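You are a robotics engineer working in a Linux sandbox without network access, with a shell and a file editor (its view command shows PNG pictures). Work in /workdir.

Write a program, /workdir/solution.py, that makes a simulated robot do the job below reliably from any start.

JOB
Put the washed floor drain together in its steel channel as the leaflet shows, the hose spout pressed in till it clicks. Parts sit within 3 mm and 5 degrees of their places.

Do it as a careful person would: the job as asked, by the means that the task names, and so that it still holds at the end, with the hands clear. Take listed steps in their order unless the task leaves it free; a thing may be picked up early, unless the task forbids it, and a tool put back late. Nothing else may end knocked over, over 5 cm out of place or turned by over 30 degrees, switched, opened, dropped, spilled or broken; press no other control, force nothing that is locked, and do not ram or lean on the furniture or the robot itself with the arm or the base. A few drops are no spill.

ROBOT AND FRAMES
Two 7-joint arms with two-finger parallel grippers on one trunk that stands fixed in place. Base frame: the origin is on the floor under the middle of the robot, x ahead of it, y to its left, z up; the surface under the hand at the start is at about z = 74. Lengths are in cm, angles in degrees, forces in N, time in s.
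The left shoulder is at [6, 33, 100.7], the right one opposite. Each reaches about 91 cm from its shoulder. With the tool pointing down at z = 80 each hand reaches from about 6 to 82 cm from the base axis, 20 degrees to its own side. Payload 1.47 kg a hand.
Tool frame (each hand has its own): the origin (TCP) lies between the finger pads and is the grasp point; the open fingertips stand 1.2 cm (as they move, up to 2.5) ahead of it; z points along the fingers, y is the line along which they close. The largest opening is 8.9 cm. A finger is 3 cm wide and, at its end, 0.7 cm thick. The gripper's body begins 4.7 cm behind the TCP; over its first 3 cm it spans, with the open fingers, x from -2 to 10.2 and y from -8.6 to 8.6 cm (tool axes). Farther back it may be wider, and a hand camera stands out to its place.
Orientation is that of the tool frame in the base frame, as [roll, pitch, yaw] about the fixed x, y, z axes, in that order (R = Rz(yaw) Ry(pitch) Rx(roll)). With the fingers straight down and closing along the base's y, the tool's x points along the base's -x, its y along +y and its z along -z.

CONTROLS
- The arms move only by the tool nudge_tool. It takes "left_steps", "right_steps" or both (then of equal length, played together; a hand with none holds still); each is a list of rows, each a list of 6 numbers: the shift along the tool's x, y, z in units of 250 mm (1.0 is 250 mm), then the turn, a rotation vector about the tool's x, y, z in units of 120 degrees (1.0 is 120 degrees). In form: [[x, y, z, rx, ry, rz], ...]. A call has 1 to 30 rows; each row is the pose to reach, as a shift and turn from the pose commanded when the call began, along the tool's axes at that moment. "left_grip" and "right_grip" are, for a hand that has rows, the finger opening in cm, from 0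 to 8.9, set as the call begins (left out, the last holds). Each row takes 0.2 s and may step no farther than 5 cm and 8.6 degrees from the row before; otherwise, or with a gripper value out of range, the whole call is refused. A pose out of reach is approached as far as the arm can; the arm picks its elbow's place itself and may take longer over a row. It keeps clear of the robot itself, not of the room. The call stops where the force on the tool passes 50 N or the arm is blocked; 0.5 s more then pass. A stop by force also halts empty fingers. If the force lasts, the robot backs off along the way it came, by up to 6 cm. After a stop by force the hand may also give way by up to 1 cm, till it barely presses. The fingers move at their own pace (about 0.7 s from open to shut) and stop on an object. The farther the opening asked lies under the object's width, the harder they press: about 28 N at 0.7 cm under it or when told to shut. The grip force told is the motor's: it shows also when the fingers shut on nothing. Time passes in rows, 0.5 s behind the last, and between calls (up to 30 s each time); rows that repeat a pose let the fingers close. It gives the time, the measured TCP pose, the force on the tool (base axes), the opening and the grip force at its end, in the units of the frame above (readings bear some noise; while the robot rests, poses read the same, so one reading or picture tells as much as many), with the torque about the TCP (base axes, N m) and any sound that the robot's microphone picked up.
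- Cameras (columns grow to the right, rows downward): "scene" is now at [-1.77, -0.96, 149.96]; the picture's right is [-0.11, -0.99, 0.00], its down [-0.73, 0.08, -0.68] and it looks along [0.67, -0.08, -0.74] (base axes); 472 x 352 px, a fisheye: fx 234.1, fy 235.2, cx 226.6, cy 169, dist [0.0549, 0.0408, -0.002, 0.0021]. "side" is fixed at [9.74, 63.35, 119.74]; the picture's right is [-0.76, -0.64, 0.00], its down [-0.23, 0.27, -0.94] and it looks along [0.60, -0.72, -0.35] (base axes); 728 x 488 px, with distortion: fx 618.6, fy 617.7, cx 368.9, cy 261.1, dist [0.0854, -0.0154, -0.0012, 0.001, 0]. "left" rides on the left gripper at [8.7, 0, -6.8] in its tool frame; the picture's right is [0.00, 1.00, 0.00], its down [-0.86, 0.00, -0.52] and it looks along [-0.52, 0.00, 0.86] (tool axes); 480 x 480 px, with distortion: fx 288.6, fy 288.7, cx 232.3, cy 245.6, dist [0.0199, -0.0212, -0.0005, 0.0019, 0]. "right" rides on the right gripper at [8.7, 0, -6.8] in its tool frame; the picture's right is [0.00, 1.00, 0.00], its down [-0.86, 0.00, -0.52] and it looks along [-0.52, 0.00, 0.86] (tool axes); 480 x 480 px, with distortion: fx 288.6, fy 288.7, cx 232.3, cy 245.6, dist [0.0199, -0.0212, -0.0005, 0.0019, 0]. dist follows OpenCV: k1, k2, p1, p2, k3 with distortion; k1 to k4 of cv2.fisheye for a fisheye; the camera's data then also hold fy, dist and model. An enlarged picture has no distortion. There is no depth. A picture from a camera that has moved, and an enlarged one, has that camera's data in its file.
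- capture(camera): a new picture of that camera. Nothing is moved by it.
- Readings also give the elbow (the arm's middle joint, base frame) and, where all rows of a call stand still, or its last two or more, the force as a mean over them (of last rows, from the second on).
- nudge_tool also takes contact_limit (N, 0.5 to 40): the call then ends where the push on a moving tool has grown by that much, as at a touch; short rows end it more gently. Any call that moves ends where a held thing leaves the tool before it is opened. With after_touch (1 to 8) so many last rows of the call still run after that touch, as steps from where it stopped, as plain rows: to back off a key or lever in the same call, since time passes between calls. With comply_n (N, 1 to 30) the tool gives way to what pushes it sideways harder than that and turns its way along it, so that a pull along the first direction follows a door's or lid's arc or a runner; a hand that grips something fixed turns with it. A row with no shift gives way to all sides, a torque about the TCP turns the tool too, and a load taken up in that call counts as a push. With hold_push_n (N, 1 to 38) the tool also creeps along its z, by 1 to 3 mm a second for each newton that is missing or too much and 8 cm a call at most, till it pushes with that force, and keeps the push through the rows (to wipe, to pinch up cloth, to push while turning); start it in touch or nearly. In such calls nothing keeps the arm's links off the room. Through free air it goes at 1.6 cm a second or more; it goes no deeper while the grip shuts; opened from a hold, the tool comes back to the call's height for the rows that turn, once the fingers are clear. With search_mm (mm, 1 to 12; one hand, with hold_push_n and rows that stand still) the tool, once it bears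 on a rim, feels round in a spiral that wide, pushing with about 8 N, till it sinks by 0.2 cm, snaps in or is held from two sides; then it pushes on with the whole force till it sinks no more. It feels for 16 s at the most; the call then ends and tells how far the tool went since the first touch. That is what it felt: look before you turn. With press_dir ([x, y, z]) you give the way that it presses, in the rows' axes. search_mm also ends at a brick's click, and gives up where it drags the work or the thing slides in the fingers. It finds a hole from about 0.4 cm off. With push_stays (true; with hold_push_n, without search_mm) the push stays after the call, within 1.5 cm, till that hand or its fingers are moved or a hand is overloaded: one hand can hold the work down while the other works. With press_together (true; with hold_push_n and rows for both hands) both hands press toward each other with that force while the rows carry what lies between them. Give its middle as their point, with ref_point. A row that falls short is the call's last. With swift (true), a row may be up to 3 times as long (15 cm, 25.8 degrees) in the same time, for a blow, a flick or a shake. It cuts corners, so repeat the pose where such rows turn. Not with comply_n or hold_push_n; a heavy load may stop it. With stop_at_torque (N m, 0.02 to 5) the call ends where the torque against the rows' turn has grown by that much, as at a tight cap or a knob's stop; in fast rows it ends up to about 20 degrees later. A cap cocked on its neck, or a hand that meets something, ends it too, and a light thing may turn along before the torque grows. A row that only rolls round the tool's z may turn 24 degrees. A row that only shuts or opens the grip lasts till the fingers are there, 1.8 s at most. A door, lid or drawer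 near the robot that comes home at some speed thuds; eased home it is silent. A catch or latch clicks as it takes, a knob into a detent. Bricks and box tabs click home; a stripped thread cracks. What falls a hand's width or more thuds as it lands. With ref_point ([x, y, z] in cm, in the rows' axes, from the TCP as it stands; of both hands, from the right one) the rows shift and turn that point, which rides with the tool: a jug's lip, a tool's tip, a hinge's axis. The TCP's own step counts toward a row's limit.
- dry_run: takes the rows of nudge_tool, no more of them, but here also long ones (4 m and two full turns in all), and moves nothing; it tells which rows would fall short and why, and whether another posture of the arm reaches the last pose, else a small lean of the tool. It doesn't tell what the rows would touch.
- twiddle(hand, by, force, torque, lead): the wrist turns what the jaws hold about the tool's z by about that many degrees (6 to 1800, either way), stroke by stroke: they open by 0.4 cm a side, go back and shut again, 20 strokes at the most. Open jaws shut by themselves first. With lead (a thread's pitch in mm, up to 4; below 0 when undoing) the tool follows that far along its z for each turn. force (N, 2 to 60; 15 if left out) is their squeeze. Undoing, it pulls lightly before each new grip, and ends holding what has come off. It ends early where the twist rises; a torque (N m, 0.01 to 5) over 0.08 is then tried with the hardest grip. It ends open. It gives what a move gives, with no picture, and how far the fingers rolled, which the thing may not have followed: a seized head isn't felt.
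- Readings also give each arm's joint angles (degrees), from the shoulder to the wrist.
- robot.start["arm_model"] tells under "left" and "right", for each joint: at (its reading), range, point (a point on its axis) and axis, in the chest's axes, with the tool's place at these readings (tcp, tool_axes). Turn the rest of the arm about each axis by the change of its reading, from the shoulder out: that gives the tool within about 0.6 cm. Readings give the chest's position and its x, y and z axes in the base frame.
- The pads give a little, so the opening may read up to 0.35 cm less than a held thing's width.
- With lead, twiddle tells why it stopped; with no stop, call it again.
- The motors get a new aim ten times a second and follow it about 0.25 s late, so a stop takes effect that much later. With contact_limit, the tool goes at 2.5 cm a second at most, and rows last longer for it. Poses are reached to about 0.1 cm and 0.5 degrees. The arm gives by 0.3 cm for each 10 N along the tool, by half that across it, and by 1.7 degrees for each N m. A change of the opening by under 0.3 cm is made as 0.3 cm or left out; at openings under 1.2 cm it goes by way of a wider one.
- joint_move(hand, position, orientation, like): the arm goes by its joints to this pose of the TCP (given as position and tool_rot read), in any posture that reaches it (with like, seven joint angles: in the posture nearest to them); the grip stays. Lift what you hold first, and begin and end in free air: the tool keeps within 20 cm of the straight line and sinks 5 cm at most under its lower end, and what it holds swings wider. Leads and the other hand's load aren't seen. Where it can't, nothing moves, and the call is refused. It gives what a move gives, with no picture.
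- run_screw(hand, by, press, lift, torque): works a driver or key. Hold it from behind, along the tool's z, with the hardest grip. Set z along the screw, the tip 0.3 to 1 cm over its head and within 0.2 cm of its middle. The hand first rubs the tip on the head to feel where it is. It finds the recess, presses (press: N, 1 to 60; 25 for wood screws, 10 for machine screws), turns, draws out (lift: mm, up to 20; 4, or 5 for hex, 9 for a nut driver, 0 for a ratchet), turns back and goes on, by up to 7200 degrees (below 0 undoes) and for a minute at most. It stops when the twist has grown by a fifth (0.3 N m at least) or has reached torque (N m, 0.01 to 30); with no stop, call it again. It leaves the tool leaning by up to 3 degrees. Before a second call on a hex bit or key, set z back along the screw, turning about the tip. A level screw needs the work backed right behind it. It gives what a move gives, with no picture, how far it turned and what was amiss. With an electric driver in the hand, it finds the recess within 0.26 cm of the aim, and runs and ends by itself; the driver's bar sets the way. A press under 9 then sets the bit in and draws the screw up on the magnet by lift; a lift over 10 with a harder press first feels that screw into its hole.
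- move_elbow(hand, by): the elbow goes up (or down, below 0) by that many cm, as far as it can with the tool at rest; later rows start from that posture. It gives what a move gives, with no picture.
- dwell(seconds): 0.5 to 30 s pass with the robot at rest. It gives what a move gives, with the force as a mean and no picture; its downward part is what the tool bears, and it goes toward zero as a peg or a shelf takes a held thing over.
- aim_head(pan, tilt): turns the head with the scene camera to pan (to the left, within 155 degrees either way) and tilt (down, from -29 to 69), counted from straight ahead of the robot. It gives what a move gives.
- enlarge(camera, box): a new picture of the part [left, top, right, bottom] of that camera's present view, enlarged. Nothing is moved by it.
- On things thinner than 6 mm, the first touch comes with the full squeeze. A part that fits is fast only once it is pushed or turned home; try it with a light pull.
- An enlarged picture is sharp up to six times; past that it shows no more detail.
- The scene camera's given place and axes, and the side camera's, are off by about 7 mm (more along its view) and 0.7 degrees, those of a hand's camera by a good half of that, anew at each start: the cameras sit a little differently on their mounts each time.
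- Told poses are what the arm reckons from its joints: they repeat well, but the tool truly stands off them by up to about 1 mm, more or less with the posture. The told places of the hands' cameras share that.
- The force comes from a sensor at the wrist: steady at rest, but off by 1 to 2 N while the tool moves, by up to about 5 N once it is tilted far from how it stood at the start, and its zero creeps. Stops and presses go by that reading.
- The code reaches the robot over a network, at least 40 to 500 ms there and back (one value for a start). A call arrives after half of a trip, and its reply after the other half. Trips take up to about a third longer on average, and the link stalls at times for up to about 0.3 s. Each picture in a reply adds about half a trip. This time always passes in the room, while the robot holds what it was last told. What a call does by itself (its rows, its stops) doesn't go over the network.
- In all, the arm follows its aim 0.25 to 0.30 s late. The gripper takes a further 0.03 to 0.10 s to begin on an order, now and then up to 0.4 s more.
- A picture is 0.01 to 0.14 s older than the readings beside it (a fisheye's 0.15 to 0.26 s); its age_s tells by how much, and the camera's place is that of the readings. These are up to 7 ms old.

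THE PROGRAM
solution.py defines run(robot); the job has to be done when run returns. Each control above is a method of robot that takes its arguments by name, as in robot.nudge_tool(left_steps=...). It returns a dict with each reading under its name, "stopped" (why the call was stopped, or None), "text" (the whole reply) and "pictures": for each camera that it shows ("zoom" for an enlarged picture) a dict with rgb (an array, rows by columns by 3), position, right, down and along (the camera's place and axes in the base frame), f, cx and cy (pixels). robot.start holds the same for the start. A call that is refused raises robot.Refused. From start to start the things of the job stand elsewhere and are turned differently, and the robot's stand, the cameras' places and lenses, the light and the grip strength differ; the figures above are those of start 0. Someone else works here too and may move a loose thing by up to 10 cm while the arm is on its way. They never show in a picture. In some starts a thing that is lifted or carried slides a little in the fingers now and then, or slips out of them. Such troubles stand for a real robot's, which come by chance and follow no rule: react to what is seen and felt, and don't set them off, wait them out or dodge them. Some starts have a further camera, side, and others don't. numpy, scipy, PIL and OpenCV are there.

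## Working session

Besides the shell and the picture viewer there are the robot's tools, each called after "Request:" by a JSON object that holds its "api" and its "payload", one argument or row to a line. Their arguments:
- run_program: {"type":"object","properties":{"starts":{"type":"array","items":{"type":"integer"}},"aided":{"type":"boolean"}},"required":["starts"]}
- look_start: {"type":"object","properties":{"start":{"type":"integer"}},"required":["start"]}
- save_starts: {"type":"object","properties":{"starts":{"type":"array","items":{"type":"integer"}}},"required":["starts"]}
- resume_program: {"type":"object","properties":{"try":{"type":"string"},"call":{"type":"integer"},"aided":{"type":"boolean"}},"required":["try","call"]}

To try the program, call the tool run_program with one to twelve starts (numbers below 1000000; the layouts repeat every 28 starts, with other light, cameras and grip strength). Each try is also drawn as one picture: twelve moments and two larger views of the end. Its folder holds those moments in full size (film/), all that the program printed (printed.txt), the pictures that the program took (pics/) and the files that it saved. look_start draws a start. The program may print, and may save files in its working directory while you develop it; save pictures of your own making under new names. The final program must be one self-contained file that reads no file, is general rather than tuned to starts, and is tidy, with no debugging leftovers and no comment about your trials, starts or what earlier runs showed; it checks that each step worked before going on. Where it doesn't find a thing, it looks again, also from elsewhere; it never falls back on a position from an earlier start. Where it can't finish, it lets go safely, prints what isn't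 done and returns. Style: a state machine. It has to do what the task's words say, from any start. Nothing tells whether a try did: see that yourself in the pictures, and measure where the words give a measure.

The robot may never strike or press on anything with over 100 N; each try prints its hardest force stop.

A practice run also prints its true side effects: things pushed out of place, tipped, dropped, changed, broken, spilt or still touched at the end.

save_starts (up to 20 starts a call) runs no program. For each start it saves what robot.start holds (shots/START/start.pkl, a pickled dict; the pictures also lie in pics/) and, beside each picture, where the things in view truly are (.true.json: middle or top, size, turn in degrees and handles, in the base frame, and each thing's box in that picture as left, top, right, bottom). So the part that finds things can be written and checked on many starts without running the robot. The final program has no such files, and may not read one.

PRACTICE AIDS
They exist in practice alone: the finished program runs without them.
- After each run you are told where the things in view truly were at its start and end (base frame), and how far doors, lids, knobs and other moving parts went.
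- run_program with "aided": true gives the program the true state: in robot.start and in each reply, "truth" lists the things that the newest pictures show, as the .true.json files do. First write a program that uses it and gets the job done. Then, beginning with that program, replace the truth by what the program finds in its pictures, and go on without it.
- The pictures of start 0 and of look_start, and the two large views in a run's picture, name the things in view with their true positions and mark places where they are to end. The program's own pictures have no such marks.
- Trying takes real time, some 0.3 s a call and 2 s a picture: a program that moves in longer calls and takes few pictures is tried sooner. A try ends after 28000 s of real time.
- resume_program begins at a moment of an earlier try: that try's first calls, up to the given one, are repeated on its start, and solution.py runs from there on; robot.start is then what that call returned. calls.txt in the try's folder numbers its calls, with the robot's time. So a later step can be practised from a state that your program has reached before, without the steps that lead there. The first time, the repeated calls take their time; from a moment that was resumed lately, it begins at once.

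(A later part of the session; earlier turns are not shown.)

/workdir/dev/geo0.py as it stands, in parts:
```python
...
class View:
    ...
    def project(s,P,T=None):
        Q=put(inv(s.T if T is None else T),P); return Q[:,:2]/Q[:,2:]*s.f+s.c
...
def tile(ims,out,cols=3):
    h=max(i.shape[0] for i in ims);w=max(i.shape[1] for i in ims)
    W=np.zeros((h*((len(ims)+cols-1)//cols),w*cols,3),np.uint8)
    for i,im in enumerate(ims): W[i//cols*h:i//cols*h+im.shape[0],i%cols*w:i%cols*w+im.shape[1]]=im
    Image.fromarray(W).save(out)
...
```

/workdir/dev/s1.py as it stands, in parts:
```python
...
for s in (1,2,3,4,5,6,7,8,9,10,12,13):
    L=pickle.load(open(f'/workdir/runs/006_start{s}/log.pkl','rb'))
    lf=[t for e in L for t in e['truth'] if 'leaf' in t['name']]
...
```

View /workdir/pics/s.png

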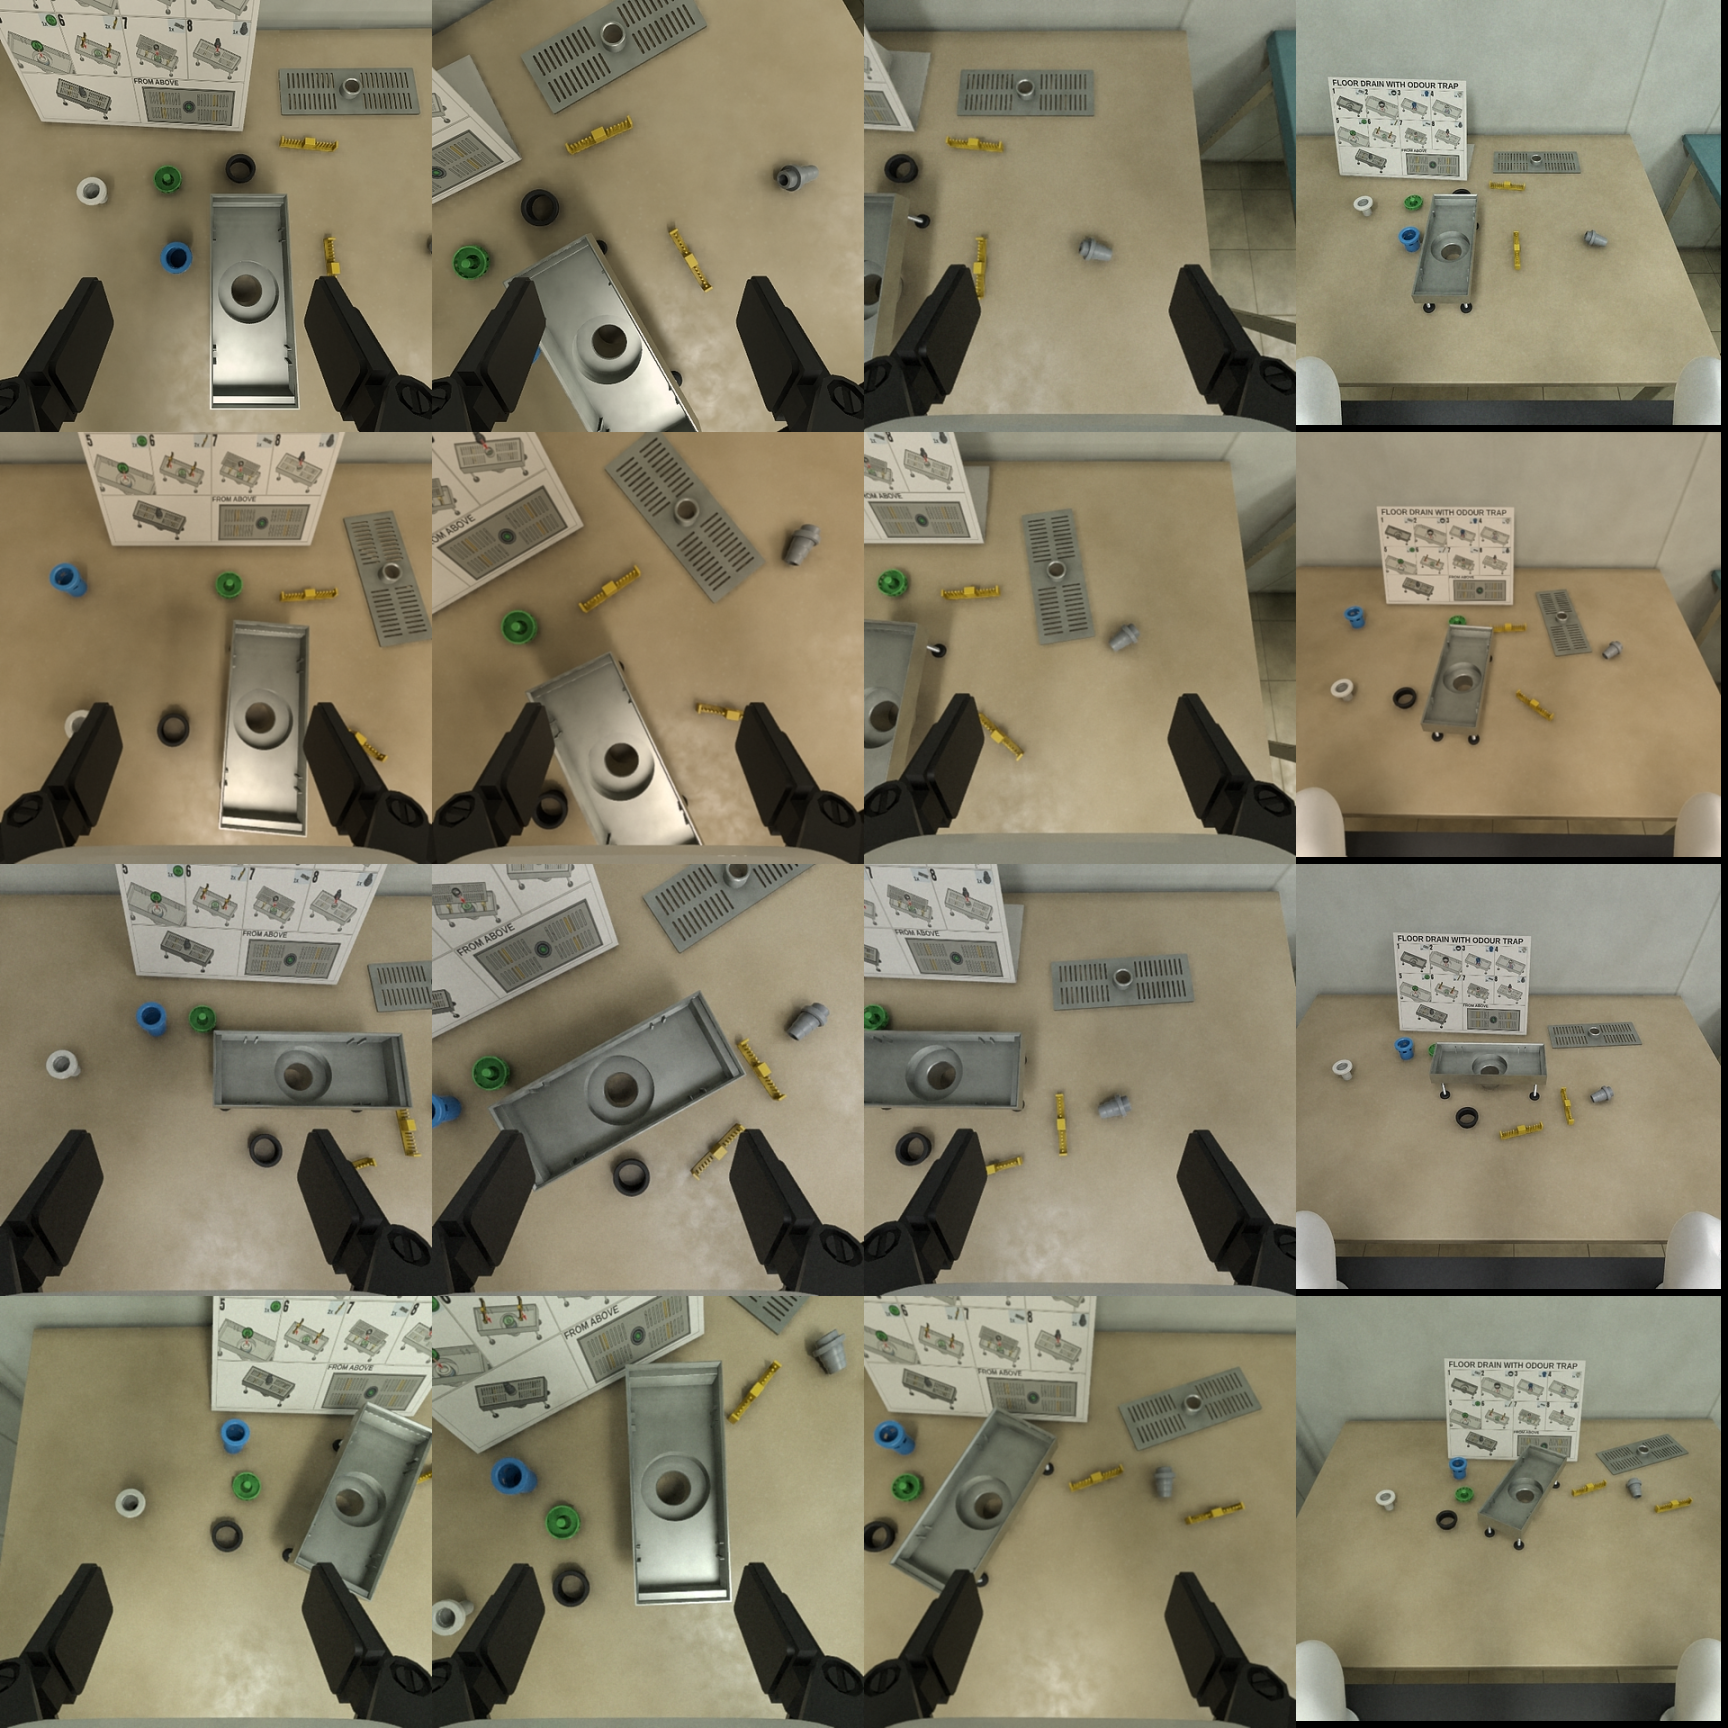

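```bash
cd /workdir/dev
cat > s2.py <<'EOF'
from geo0 import *
np.set_printoptions(precision=2,suppress=True,linewidth=170)
ims=[]
for s in (1,2,3,4,5,6,7,8,9,10,12,13):
    L=pickle.load(open(f'/workdir/runs/006_start{s}/log.pkl','rb'))
    row=[]
    for e in (L[0],L[2],L[3]):
        l=np.log(cv2.GaussianBlur(e['pic']['rgb'].astype(np.float32),(0,0),1)+8)
        w=l[...,0]-l[...,2]; g=l[...,1]-(l[...,0]+l[...,2])/2; y=l.mean(2)
        v=View(e['pic']); P=np.array([[x,y_,74] for x in range(35,80,2) for y_ in range(-42,45,2)],float)
        px=np.round(v.project(P)).astype(int); px=px[((px>0)&(px<440)).all(1)]
        m=[np.median(a[px[:,1],px[:,0]]) for a in (w,g,y)]
        row.append(np.array(m))
        if s in (1,4,6,7,9,12) : 
            im=np.dstack([128+(w-m[0])*400,128+(g-m[1])*600,128+(y-m[2])*100]); ims.append(cv2.resize(np.clip(im[:,:,0],0,255).astype(np.uint8),(320,320),interpolation=cv2.INTER_AREA)[...,None].repeat(3,2))
    print(s,*row)
tile(ims,'/workdir/pics/s.png',6)
EOF
python3 s2.py
```

```text
1 [0.21 0.07 4.8 ] [0.24 0.07 4.81] [0.23 0.07 4.82]
2 [0.33 0.08 4.8 ] [0.28 0.08 4.94] [0.26 0.09 5.01]
3 [0.27 0.09 4.67] [0.3  0.08 4.83] [0.39 0.08 4.9 ]
4 [0.25 0.11 4.75] [0.24 0.09 4.98] [0.31 0.1  4.91]
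5 [0.17 0.06 4.82] [0.19 0.07 4.89] [0.18 0.07 4.91]
6 [0.45 0.08 4.74] [0.34 0.08 4.9 ] [0.44 0.07 4.87]
7 [0.24 0.06 4.77] [0.23 0.06 4.91] [0.27 0.06 4.93]
8 [0.34 0.08 4.74] [0.31 0.07 4.83] [0.32 0.09 4.96]
9 [0.27 0.09 4.83] [0.34 0.08 4.98] [0.3  0.09 4.88]
10 [0.34 0.1  4.8 ] [0.35 0.09 4.98] [0.33 0.1  4.94]
12 [0.27 0.11 4.87] [0.32 0.1  4.79] [0.31 0.1  4.94]
13 [0.22 0.08 4.69] [0.25 0.07 4.93] [0.3  0.09 4.95]
```

View /workdir/pics/s.png

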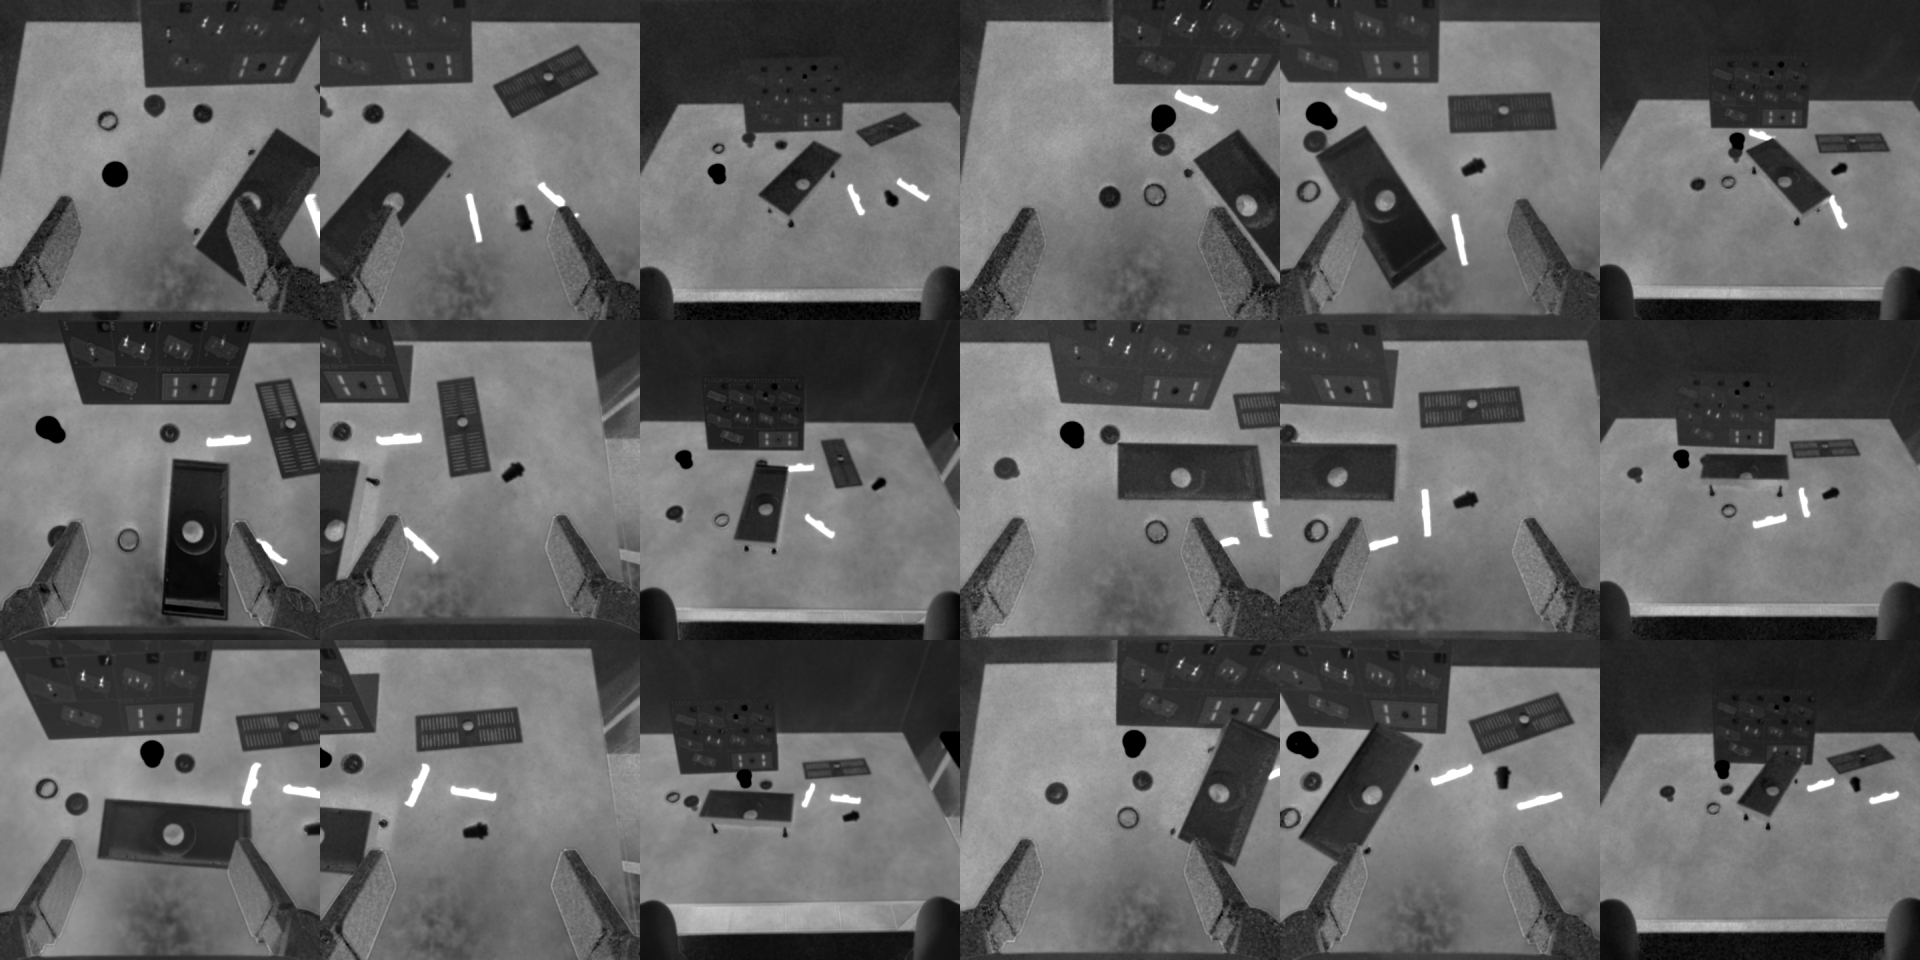

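```bash
cd /workdir; ls; ls dev; wc -l dev/*.py; cat dev/lib0.py dev/lib1.py
```

```text
dev
ls_truth.py
pics
runs
shots
solution.py
start0
cams0.pkl
cr.pkl
e1.py
e2.py
e3.py
e4.py
geo0.py
lib0.py
lib1.py
m1.pkl
m1.py
m1b.pkl
m1b.py
m1c.pkl
m1c.py
m2.py
m3.py
m4.py
m5.py
metro.py
s1.py
s2.py
sheet.py
   39 dev/e1.py
   50 dev/e2.py
   32 dev/e3.py
   16 dev/e4.py
   98 dev/geo0.py
   55 dev/lib0.py
   55 dev/lib1.py
   26 dev/m1.py
    5 dev/m1b.py
   11 dev/m1c.py
   19 dev/m2.py
   42 dev/m3.py
   14 dev/m4.py
   18 dev/m5.py
   47 dev/metro.py
   11 dev/s1.py
   17 dev/s2.py
   12 dev/sheet.py
  567 total
import numpy as np, pickle
from scipy.spatial.transform import Rotation as Rot
def rz(a): return Rot.from_euler('z', a, degrees=True).as_matrix()
def ry(a): return Rot.from_euler('y', a, degrees=True).as_matrix()
def rx(a): return Rot.from_euler('x', a, degrees=True).as_matrix()
DOWN = np.diag([-1., 1., -1.])
def tool(yaw=0, lean=0):
    return rz(yaw) @ ry(-lean) @ DOWN
CAM_P = np.array([8.7, 0, -6.8])
class Bot:
    def __init__(s, robot):
        s.r = robot; s.last = robot.start; s.cmd = {}
        for h in ('left', 'right'): s.sync(h)
        s.truth = {}
        s.note(robot.start)
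    def note(s, r):
        if 'left_position' in r: s.last = r
        for t in r.get('truth', []):
            s.truth[t['name'] + ('' if t['name'] != 'hair comb' else str(t['centre'][:2]))] = t
        return r
    def pose(s, h):
        return np.array(s.last[h + '_position']), Rot.from_euler('xyz', s.last[h + '_tool_rot'], degrees=True).as_matrix()
    def sync(s, h): s.cmd[h] = s.pose(h)
    def rows(s, h, p, R, step=4.5, turn=8):
        p0, R0 = s.cmd[h]
        d = R0.T @ (np.array(p) - p0); w = Rot.from_matrix(R0.T @ R).as_rotvec(degrees=True)
        n = int(max(1, np.ceil(np.linalg.norm(d) / step), np.ceil(np.linalg.norm(w) / turn)))
        return [list(d * k / n / 25) + list(w * k / n / 120) for k in range(1, n + 1)]
    def move(s, h, p, R=None, grip=None, step=4.5, turn=8, **kw):
        if R is None: R = s.cmd[h][1]
        while True:
            rows = s.rows(h, p, R, step, turn)
            a = {h + '_steps': rows[:30]}
            if grip is not None: a[h + '_grip'] = grip
            r = s.note(s.r.nudge_tool(**a, **kw))
            if r['stopped']:
                print('stopped', r['stopped']); s.sync(h); return r
            if len(rows) <= 30:
                s.cmd[h] = (np.array(p, float), R)
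                e = np.linalg.norm(s.pose(h)[0] - p)
                if e > 0.5 and not kw: print('short', e, r['text'][:300]); s.sync(h)
                return r
            p0, R0 = s.cmd[h]; l = np.array(rows[29])
            s.cmd[h] = (p0 + R0 @ l[:3] * 25, R0 @ Rot.from_rotvec(l[3:] * 120, degrees=True).as_matrix())
    def dry(s, h, p, R):
        return s.r.dry_run(**{h + '_steps': s.rows(h, p, R)[:30]})
    def look(s, h, target, yaw, lean, dist, half=None):
        R = tool(yaw, lean)
        al = R @ np.array([-0.5164, 0, 0.8563])
        p = np.array(target) - al * dist - R @ CAM_P
        r = s.move(h, p, R)
        if half:
            k = 288.6 * half / dist
            r = s.note(s.r.enlarge(camera=h, box=[int(232 - k), int(245 - k), int(232 + k), int(245 + k)]))
        return r
class Kin:
    def __init__(s, start, h):
        m = start['arm_model'][h]
        s.at = np.array(m['at']); s.P = np.array(m['point']) + start['chest position']; s.A = np.array(m['axis'])
        s.A /= np.linalg.norm(s.A, axis=1)[:, None]
        s.tcp = np.array(m['tcp']) + start['chest position']; s.R = np.array(m['tool_axes']).T; s.rng = np.array(m['range'])
        s.sg = s.A[0, 2]
    def fk(s, q):
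        Q = np.eye(3); t = np.zeros(3); P = []; A = []
        Rs = Rot.from_rotvec(s.A * np.radians(q - s.at)[:, None]).as_matrix()
        for i in range(7):
            P.append(Q @ s.P[i] + t); A.append(Q @ s.A[i])
            t = t + Q @ (s.P[i] - Rs[i] @ s.P[i]); Q = Q @ Rs[i]
        return Q @ s.tcp + t, Q @ s.R, np.array(P), np.array(A)
    def ik(s, p, R):
        d = p - s.P[0]; a = np.degrees(np.arctan2(d[1], d[0]))
        x = R[:, 0]; y = R[:, 1]
        rel = (np.degrees(np.arctan2(y[1], y[0])) + 90 - a + 180) % 360 - 180
        q = np.array([a * s.sg, 20, 0, 80, 0, 70, -rel * s.sg])
        for it in range(100):
            t, Q, P, A = s.fk(q)
            e = np.r_[p - t, 25 * Rot.from_matrix(R @ Q.T).as_rotvec()]
            if np.linalg.norm(e) < 0.01: return q
            J = np.r_[np.cross(A, t - P).T, 25 * A.T]
            dq = np.degrees(J.T @ np.linalg.solve(J @ J.T + 4 * np.eye(6), e))
            q = np.clip(q + dq * min(1, 20 / np.abs(dq).max()), s.rng[:, 0] + 8, s.rng[:, 1] - 8)
            q[3] = max(q[3], 30)
        return None
def far(h, p, rel=0, lean=0):
    a = np.degrees(np.arctan2(p[1] - (33 if h == 'left' else -33), p[0] - 6))
    return tool(a + 180 + rel, -lean)
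def jmove(b, h, p, R):
    q = Kin(b.r.start, h).ik(np.array(p, float), R)
    if q is None:
        print('no ik', h, np.round(p, 1)); return False
    try:
        r = b.note(b.r.joint_move(hand=h, position=[float(v) for v in p], orientation=[float(v) for v in Rot.from_matrix(R).as_euler('xyz', degrees=True)], like=[float(v) for v in q]))
    except b.r.Refused as e:
        print('refused', e); return False
    b.sync(h)
    print('jm', r['clock'], r['stopped'], np.round(b.pose(h)[0] - p, 2), np.round(q), r[h + '_joint angles'])
    return True
LOG = []
def shot(b, h, box, tag):
    r = b.note(b.r.enlarge(camera=h, box=[int(v) for v in box]))
    LOG.append(dict(tag=tag, hand=h, pic=r['pictures']['zoom'], state={k: v for k, v in b.last.items() if k.startswith(('left', 'right'))}, truth=r.get('truth')))
    pickle.dump(LOG, open('log.pkl', 'wb'))
def jlook(b, h, target, rel, lean, dist, half, tag, off=0):
    R = far(h, target, rel, lean)
    a = np.radians(31.1 + off)
    p = np.array(target) - R @ np.array([-np.sin(a), 0, np.cos(a)]) * dist - R @ CAM_P
    if jmove(b, h, p, R):
        b.note(b.r.dwell(seconds=0.5))
        k = 288.6 * half / dist; cy = 245 + 288.6 * np.tan(np.radians(off))
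        shot(b, h, [232 - k, cy - k, 232 + k, cy + k], tag)
```

```bash
cd /workdir; cat dev/geo0.py; cat dev/metro.py; cat dev/m1.py | head -80
```

```text
import numpy as np, cv2, pickle, json, glob
from scipy.spatial.transform import Rotation as Rot
from PIL import Image
def pose(R=np.eye(3), p=(0,0,0)):
    T=np.eye(4); T[:3,:3]=R; T[:3,3]=p; return T
def turn(axis,a): return Rot.from_euler(axis,a,degrees=True).as_matrix()
def inv(T): return pose(T[:3,:3].T,-T[:3,:3].T@T[:3,3])
def put(T,P): return np.asarray(P)@T[:3,:3].T+T[:3,3]
def twist(v): return pose(Rot.from_rotvec(v[3:]).as_matrix(),v[:3])
class Shape:
    def __init__(s,profile=(),blocks=(),lines=(),rings=None,n=48):
        s.n=n
        p=np.array(profile,float).reshape(-1,2)
        s.seg=np.c_[p[:-1],p[1:]] if len(p) else np.zeros((0,4))
        s.rings=p[p[:,0]>0] if rings is None else np.array(rings,float).reshape(-1,2)
        s.blocks=np.array(blocks,float).reshape(-1,7)
        s.lines=np.array(lines,float).reshape(-1,2,3)
        s.counts=np.maximum(2,np.round(np.linalg.norm(s.lines[:,1]-s.lines[:,0],axis=1)/0.4317)).astype(int)
    def outline(s,eye):
        P=[];T=[]
        a=np.arange(s.n)*2*np.pi/s.n
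        for r,z in s.rings:
            P.append(np.c_[r*np.cos(a),r*np.sin(a),np.full(s.n,z)]); T.append(np.c_[-np.sin(a),np.cos(a),0*a])
        rho,phi=np.hypot(eye[0],eye[1]),np.arctan2(eye[1],eye[0])
        u=np.linspace(.1,.9,5)[:,None]
        for r0,z0,r1,z1 in s.seg:
            if z1-z0>0.35:
                c=(r0+(r1-r0)/(z1-z0)*(eye[2]-z0))/max(rho,1e-6)
                for sg in (-1,1):
                    b=phi+sg*np.arccos(np.clip(c,-1,1))
                    A=np.array([r0*np.cos(b),r0*np.sin(b),z0]);B=np.array([r1*np.cos(b),r1*np.sin(b),z1])
                    P.append(A+u*(B-A)); T.append(np.tile((B-A)/np.linalg.norm(B-A)*(abs(c)<1),(5,1)))
        for (A,B),n in zip(s.lines,s.counts):
            u=((np.arange(n)+.5)/n)[:,None]
            P.append(A+u*(B-A)); T.append(np.tile((B-A)/np.linalg.norm(B-A),(n,1)))
        return np.vstack(P),np.vstack(T)
    def cast(s,o,D):
        t=np.full(len(D),np.inf)
        with np.errstate(all='ignore'):
            for r0,z0,r1,z1 in s.seg:
                if abs(z1-z0)<1e-3:
                    h=(z0-o[2])/D[:,2]; r=np.hypot(o[0]+h*D[:,0],o[1]+h*D[:,1])
                    t=np.where((h>0)&(r>=min(r0,r1))&(r<=max(r0,r1))&(h<t),h,t)
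                else:
                    k=(r1-r0)/(z1-z0); e=r0+k*(o[2]-z0)
                    a=D[:,0]**2+D[:,1]**2-(k*D[:,2])**2; b=o[0]*D[:,0]+o[1]*D[:,1]-e*k*D[:,2]; c=o[0]**2+o[1]**2-e*e
                    q=np.sqrt(b*b-a*c)
                    for h in ((-b-q)/a,(-b+q)/a):
                        z=o[2]+h*D[:,2]
                        t=np.where((h>0)&(z>=min(z0,z1))&(z<=max(z0,z1))&(h<t),h,t)
            for b in s.blocks:
                t0=(b[:3]-o)/D; t1=(b[3:6]-o)/D
                h=np.minimum(t0,t1).max(1); ok=(h<np.maximum(t0,t1).min(1))&(h>0)&(h<t)
                if b[6]: ok&=np.hypot(o[0]+h*D[:,0],o[1]+h*D[:,1])>b[6]
                t=np.where(ok,h,t)
        return t
def rect(x,y,z,cx=0,cy=0):
    c=[(cx-x,cy-y,z),(cx+x,cy-y,z),(cx+x,cy+y,z),(cx-x,cy+y,z)]
    return [(c[i],c[(i+1)%4]) for i in range(4)]
def posts(x,y,z0,z1,cx=0,cy=0):
    return [((cx+a*x,cy+b*y,z0),(cx+a*x,cy+b*y,z1)) for a in (-1,1) for b in (-1,1)]
def block(x,y,z0,z1,cx=0,cy=0,bore=0): return (cx-x,cy-y,z0,cx+x,cy+y,z1,bore)
class View:
    def __init__(s,pic):
        s.rgb=pic['rgb']; R=np.array([pic['right'],pic['down'],pic['along']],float).T
        U,_,V=np.linalg.svd(R); s.told=pose(U@V,pic['position']); s.T=s.told
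        s.f=pic['f']; s.c=np.array([pic['cx'],pic['cy']])
        g=cv2.GaussianBlur(np.sqrt(s.rgb.astype(np.float32)+4)*16,(0,0),0.9)
        s.gx=cv2.Scharr(g,cv2.CV_32F,1,0)/32; s.gy=cv2.Scharr(g,cv2.CV_32F,0,1)/32
    def project(s,P,T=None):
        Q=put(inv(s.T if T is None else T),P); return Q[:,:2]/Q[:,2:]*s.f+s.c
    def edges(s,px,n,reach):
        d=np.arange(-reach,reach+1,1.0)
        m=(px[:,None]+d[None,:,None]*n[:,None]).astype(np.float32)
        gx=cv2.remap(s.gx,m[...,0],m[...,1],cv2.INTER_LINEAR); gy=cv2.remap(s.gy,m[...,0],m[...,1],cv2.INTER_LINEAR)
        a=n[:,0,None,None];b=n[:,1,None,None]
        g=np.linalg.norm(gx*a+gy*b,axis=2); t=np.linalg.norm(gy*a-gx*b,axis=2)
        l,c,r=g[:,:-2],g[:,1:-1],g[:,2:]
        peak=(c>l)&(c>=r)&(c>2*t[:,1:-1])
        return d[1:-1]+np.where(peak,.5*(l-r)/np.minimum(l-2*c+r,-1e-6),0),np.where(peak,c*c/(c*c+16),0)
def visible(shape,T,eye,P):
    o=put(inv(T),eye); D=P-o; L=np.linalg.norm(D,axis=1)
    return shape.cast(o,D/L[:,None])>L-0.08
def overlay(v,items,k=2):
    im=cv2.resize(v.rgb,None,fx=k,fy=k,interpolation=cv2.INTER_CUBIC)
    im=(255*(im/255.)**0.75).astype(np.uint8)
    for sh,T in items:
        P,Tn=sh.outline(put(inv(T),v.T[:3,3])); ok=visible(sh,T,v.T[:3,3],P)&(np.abs(Tn).sum(1)>0)
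        for x,y in (v.project(put(T,P[ok]))+.5)*k-.5:
            if abs(x)<5000 and abs(y)<5000: cv2.circle(im,(int(x*8),int(y*8)),9,(255,0,0),-1,cv2.LINE_AA,3)
    return im
def tile(ims,out,cols=3):
    h=max(i.shape[0] for i in ims);w=max(i.shape[1] for i in ims)
    W=np.zeros((h*((len(ims)+cols-1)//cols),w*cols,3),np.uint8)
    for i,im in enumerate(ims): W[i//cols*h:i//cols*h+im.shape[0],i%cols*w:i%cols*w+im.shape[1]]=im
    Image.fromarray(W).save(out)
def loadpic(f):
    p=json.load(open(f[:-4]+'.json')); p['rgb']=np.array(Image.open(f).convert('RGB')); return p
from geo0 import *
np.set_printoptions(precision=3,suppress=True,linewidth=170)
def solve(build,dims,obs,poses,cams,sigmas,free_dims=None,cam_prior=(0.4,0.008),view_prior=(0.04,0.0008),pose_prior=(0.2,0.2,0.03,0.001,0.001,0.02),dim_prior=0.15):
    """obs: (view, camkey, posekey). joint EM over dims, object poses, hand-eye, per-view jitter"""
    names=list(dims) if free_dims is None else free_dims
    d0=dict(dims); pk=list(poses); ck=list(cams); P0=dict(poses); C0={k:v.copy() for k,v in cams.items()}
    nd=len(names); x=np.zeros(nd+6*(len(pk)+len(ck)+len(obs)))
    pr=np.r_[[dim_prior]*nd,list(pose_prior)*len(pk),([cam_prior[0]]*3+[cam_prior[1]]*3)*len(ck),([view_prior[0]]*3+[view_prior[1]]*3)*len(obs)]
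    def state(x):
        d=dict(d0)
        for i,n in enumerate(names): d[n]=d0[n]+x[i]
        return d
    def proj(x,j,sh):
        v,c,k=obs[j]; ip=nd+6*pk.index(k); ic=nd+6*(len(pk)+ck.index(c)); iv=nd+6*(len(pk)+len(ck)+j)
        T=P0[k]@twist(x[ip:ip+6]); C=v.told@twist(C0[c]+x[ic:ic+6]+x[iv:iv+6])
        P,Tn=sh.outline(put(inv(T),C[:3,3]))
        return v.project(put(T,P),C),P,Tn,T,C,list(range(ip,ip+6))+list(range(ic,ic+6))+list(range(iv,iv+6))
    for sg in sigmas:
        sh=build(state(x)); shs=[]
        for i in range(nd):
            y=x.copy(); y[i]+=1e-4; s2=build(state(y)); s2.counts=sh.counts; shs.append(s2)
        H=np.diag(1/pr**2); g=-x/pr**2; sc=[]
        for j,(v,c,k) in enumerate(obs):
            px,P,Tn,T,C,idx=proj(x,j,sh)
            t=v.project(put(T,P+.01*Tn),C)-px; L=np.linalg.norm(t,axis=1)
            sc_=v.f/np.linalg.norm(C[:3,3]-put(T,P).mean(0))
            ok=(L>0.003*sc_)&visible(sh,T,C[:3,3],P)&(px>4).all(1)&(px<np.array(v.rgb.shape[1::-1])-5).all(1)
            if ok.sum()<5: continue
            n=np.c_[-t[ok,1],t[ok,0]]/L[ok,None]; s=max(0.6,sg*sc_)
            d,w=v.edges(px[ok],n,int(3*s+3)); w=w*np.exp(-d*d/(2*s*s)); m=(w*d).sum(1)/(w.sum(1)+1e-9); a=w.sum(1)/(w.sum(1)+.3)
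            J=np.zeros((ok.sum(),len(x)))
            for i in range(nd): J[:,i]=((proj(x,j,shs[i])[0]-px)[ok]*n).sum(1)/1e-4
            for i in idx:
                y=x.copy(); y[i]+=1e-5; J[:,i]=((proj(y,j,sh)[0]-px)[ok]*n).sum(1)/1e-5
            W=a/(2*s)**2; H+=J.T@(J*W[:,None]); g+=J.T@(W*m); sc.append(a.mean())
        x=x+np.linalg.solve(H,g)
    print('scores',np.array(sc))
    dims.update(state(x))
    for i,k in enumerate(pk): poses[k]=P0[k]@twist(x[nd+6*i:nd+6*i+6])
    for i,k in enumerate(ck): cams[k]=C0[k]+x[nd+6*(len(pk)+i):][:6]
    for j,(v,c,k) in enumerate(obs): v.T=proj(x,j,sh)[4]
    print({k:round(float(dims[k]),3) for k in dims}); print(cams)
    print('jitter',x[nd+6*(len(pk)+len(ck)):].reshape(-1,6).std(0))
    for k in pk: print(k,poses[k][:3,3],Rot.from_matrix(poses[k][:3,:3]).as_euler('xyz',degrees=True))
L4=pickle.load(open('/workdir/runs/004_start0/log.pkl','rb'))
V4=lambda i: View(L4[i]['pic'])
V3=lambda i: View(loadpic('/workdir/runs/003_start0/pics/%03d_zoom.png'%i))
from metro import *
def channel(d):
    g=type('d',(),d)
    prof=[(g.rh,g.zb),(g.rh,g.zs-g.ch),(g.rh+g.ch,g.zs),(g.rs,g.zs),(g.rs,g.zf)]
    xi,yi=g.X-g.w,g.Y-g.w
    lines=rect(g.X,g.Y,g.H)+rect(g.X,g.Y,g.z0)+posts(g.X,g.Y,g.z0,g.H)+rect(g.X-g.t,g.Y-g.t,g.H)+rect(xi,yi,g.zc)+rect(g.xl,yi,g.zf)
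    blocks=[block(g.X,g.Y,g.z0,g.zf,bore=g.rs)]
    for s in (-1,1):
        blocks+=[block(g.X,g.t/2,g.z0,g.H,cy=s*(g.Y-g.t/2)),block(g.t/2,g.Y,g.z0,g.H,cx=s*(g.X-g.t/2))]
        blocks+=[block(g.X,g.w/2,g.z0,g.zc,cy=s*(g.Y-g.w/2)),block(g.w/2,g.Y,g.z0,g.zc,cx=s*(g.X-g.w/2)),block((g.X-g.xl)/2,g.Y,g.z0,g.zl,cx=s*(g.X+g.xl)/2)]
        lines+=[((s*g.xl,-yi,g.zl),(s*g.xl,yi,g.zl)),((s*xi,-yi,g.zl),(s*xi,yi,g.zl))]
        for k in (-1,1):
            for m in (-1,1):
                a=s*(g.xc+m*g.gap); b=s*(g.xc+m*(g.gap+g.rw)); c=s*(g.xc+m*(g.gap+g.rw-.05))
                lines+=[((a,k*g.yr,g.zf),(a,k*g.yr,g.zr0)),((b,k*g.yr,g.zf),(b,k*g.yr,g.zr1)),((a,k*g.yr,g.zr0),(a,k*yi,g.zr0)),((c,k*g.yr,g.zr1),(c,k*yi,g.zr1)),((a,k*g.yr,g.zr0),(c,k*g.yr,g.zr1))]
    return Shape(prof,blocks,lines)
if __name__=='__main__':
    d=dict(X=15,Y=6,H=10.7,z0=6.7,zf=7.5,rs=4.86,zs=5.25,rh=2.48,ch=.15,zb=.8,t=.15,w=.42,zc=10.35,xl=13.7,zl=10.0,xc=9.0,gap=.78,rw=.3,yr=5.0,zr0=9.1,zr1=9.5)
    vs=[V4(i) for i in range(11)]+[V3(i) for i in (7,9,11,14,16,18)]
    _,poses,cams,_=pickle.load(open('m1.pkl','rb')); poses={'c':pose(turn('z',140.8),[55,-.3,74])}
    obs=[(v,'l','c') for v in vs]
    fd=[k for k in d if k not in 'XYH']
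    solve(channel,d,obs,poses,cams,[.1,.1,.1,.07,.07,.07,.05,.05,.05,.03,.03,.02,.02],free_dims=fd,dim_prior=.5)
    solve(channel,d,obs,poses,cams,[.05,.05,.03,.03,.02,.02,.02,.02],dim_prior=.5)
    tile([overlay(vs[i],[(channel(d),poses['c'])],1.6) for i in (9,14,15,16)],'/workdir/pics/s.png',2)
    pickle.dump((d,poses,cams,[v.T for v in vs]),open('m1b.pkl','wb'))
```

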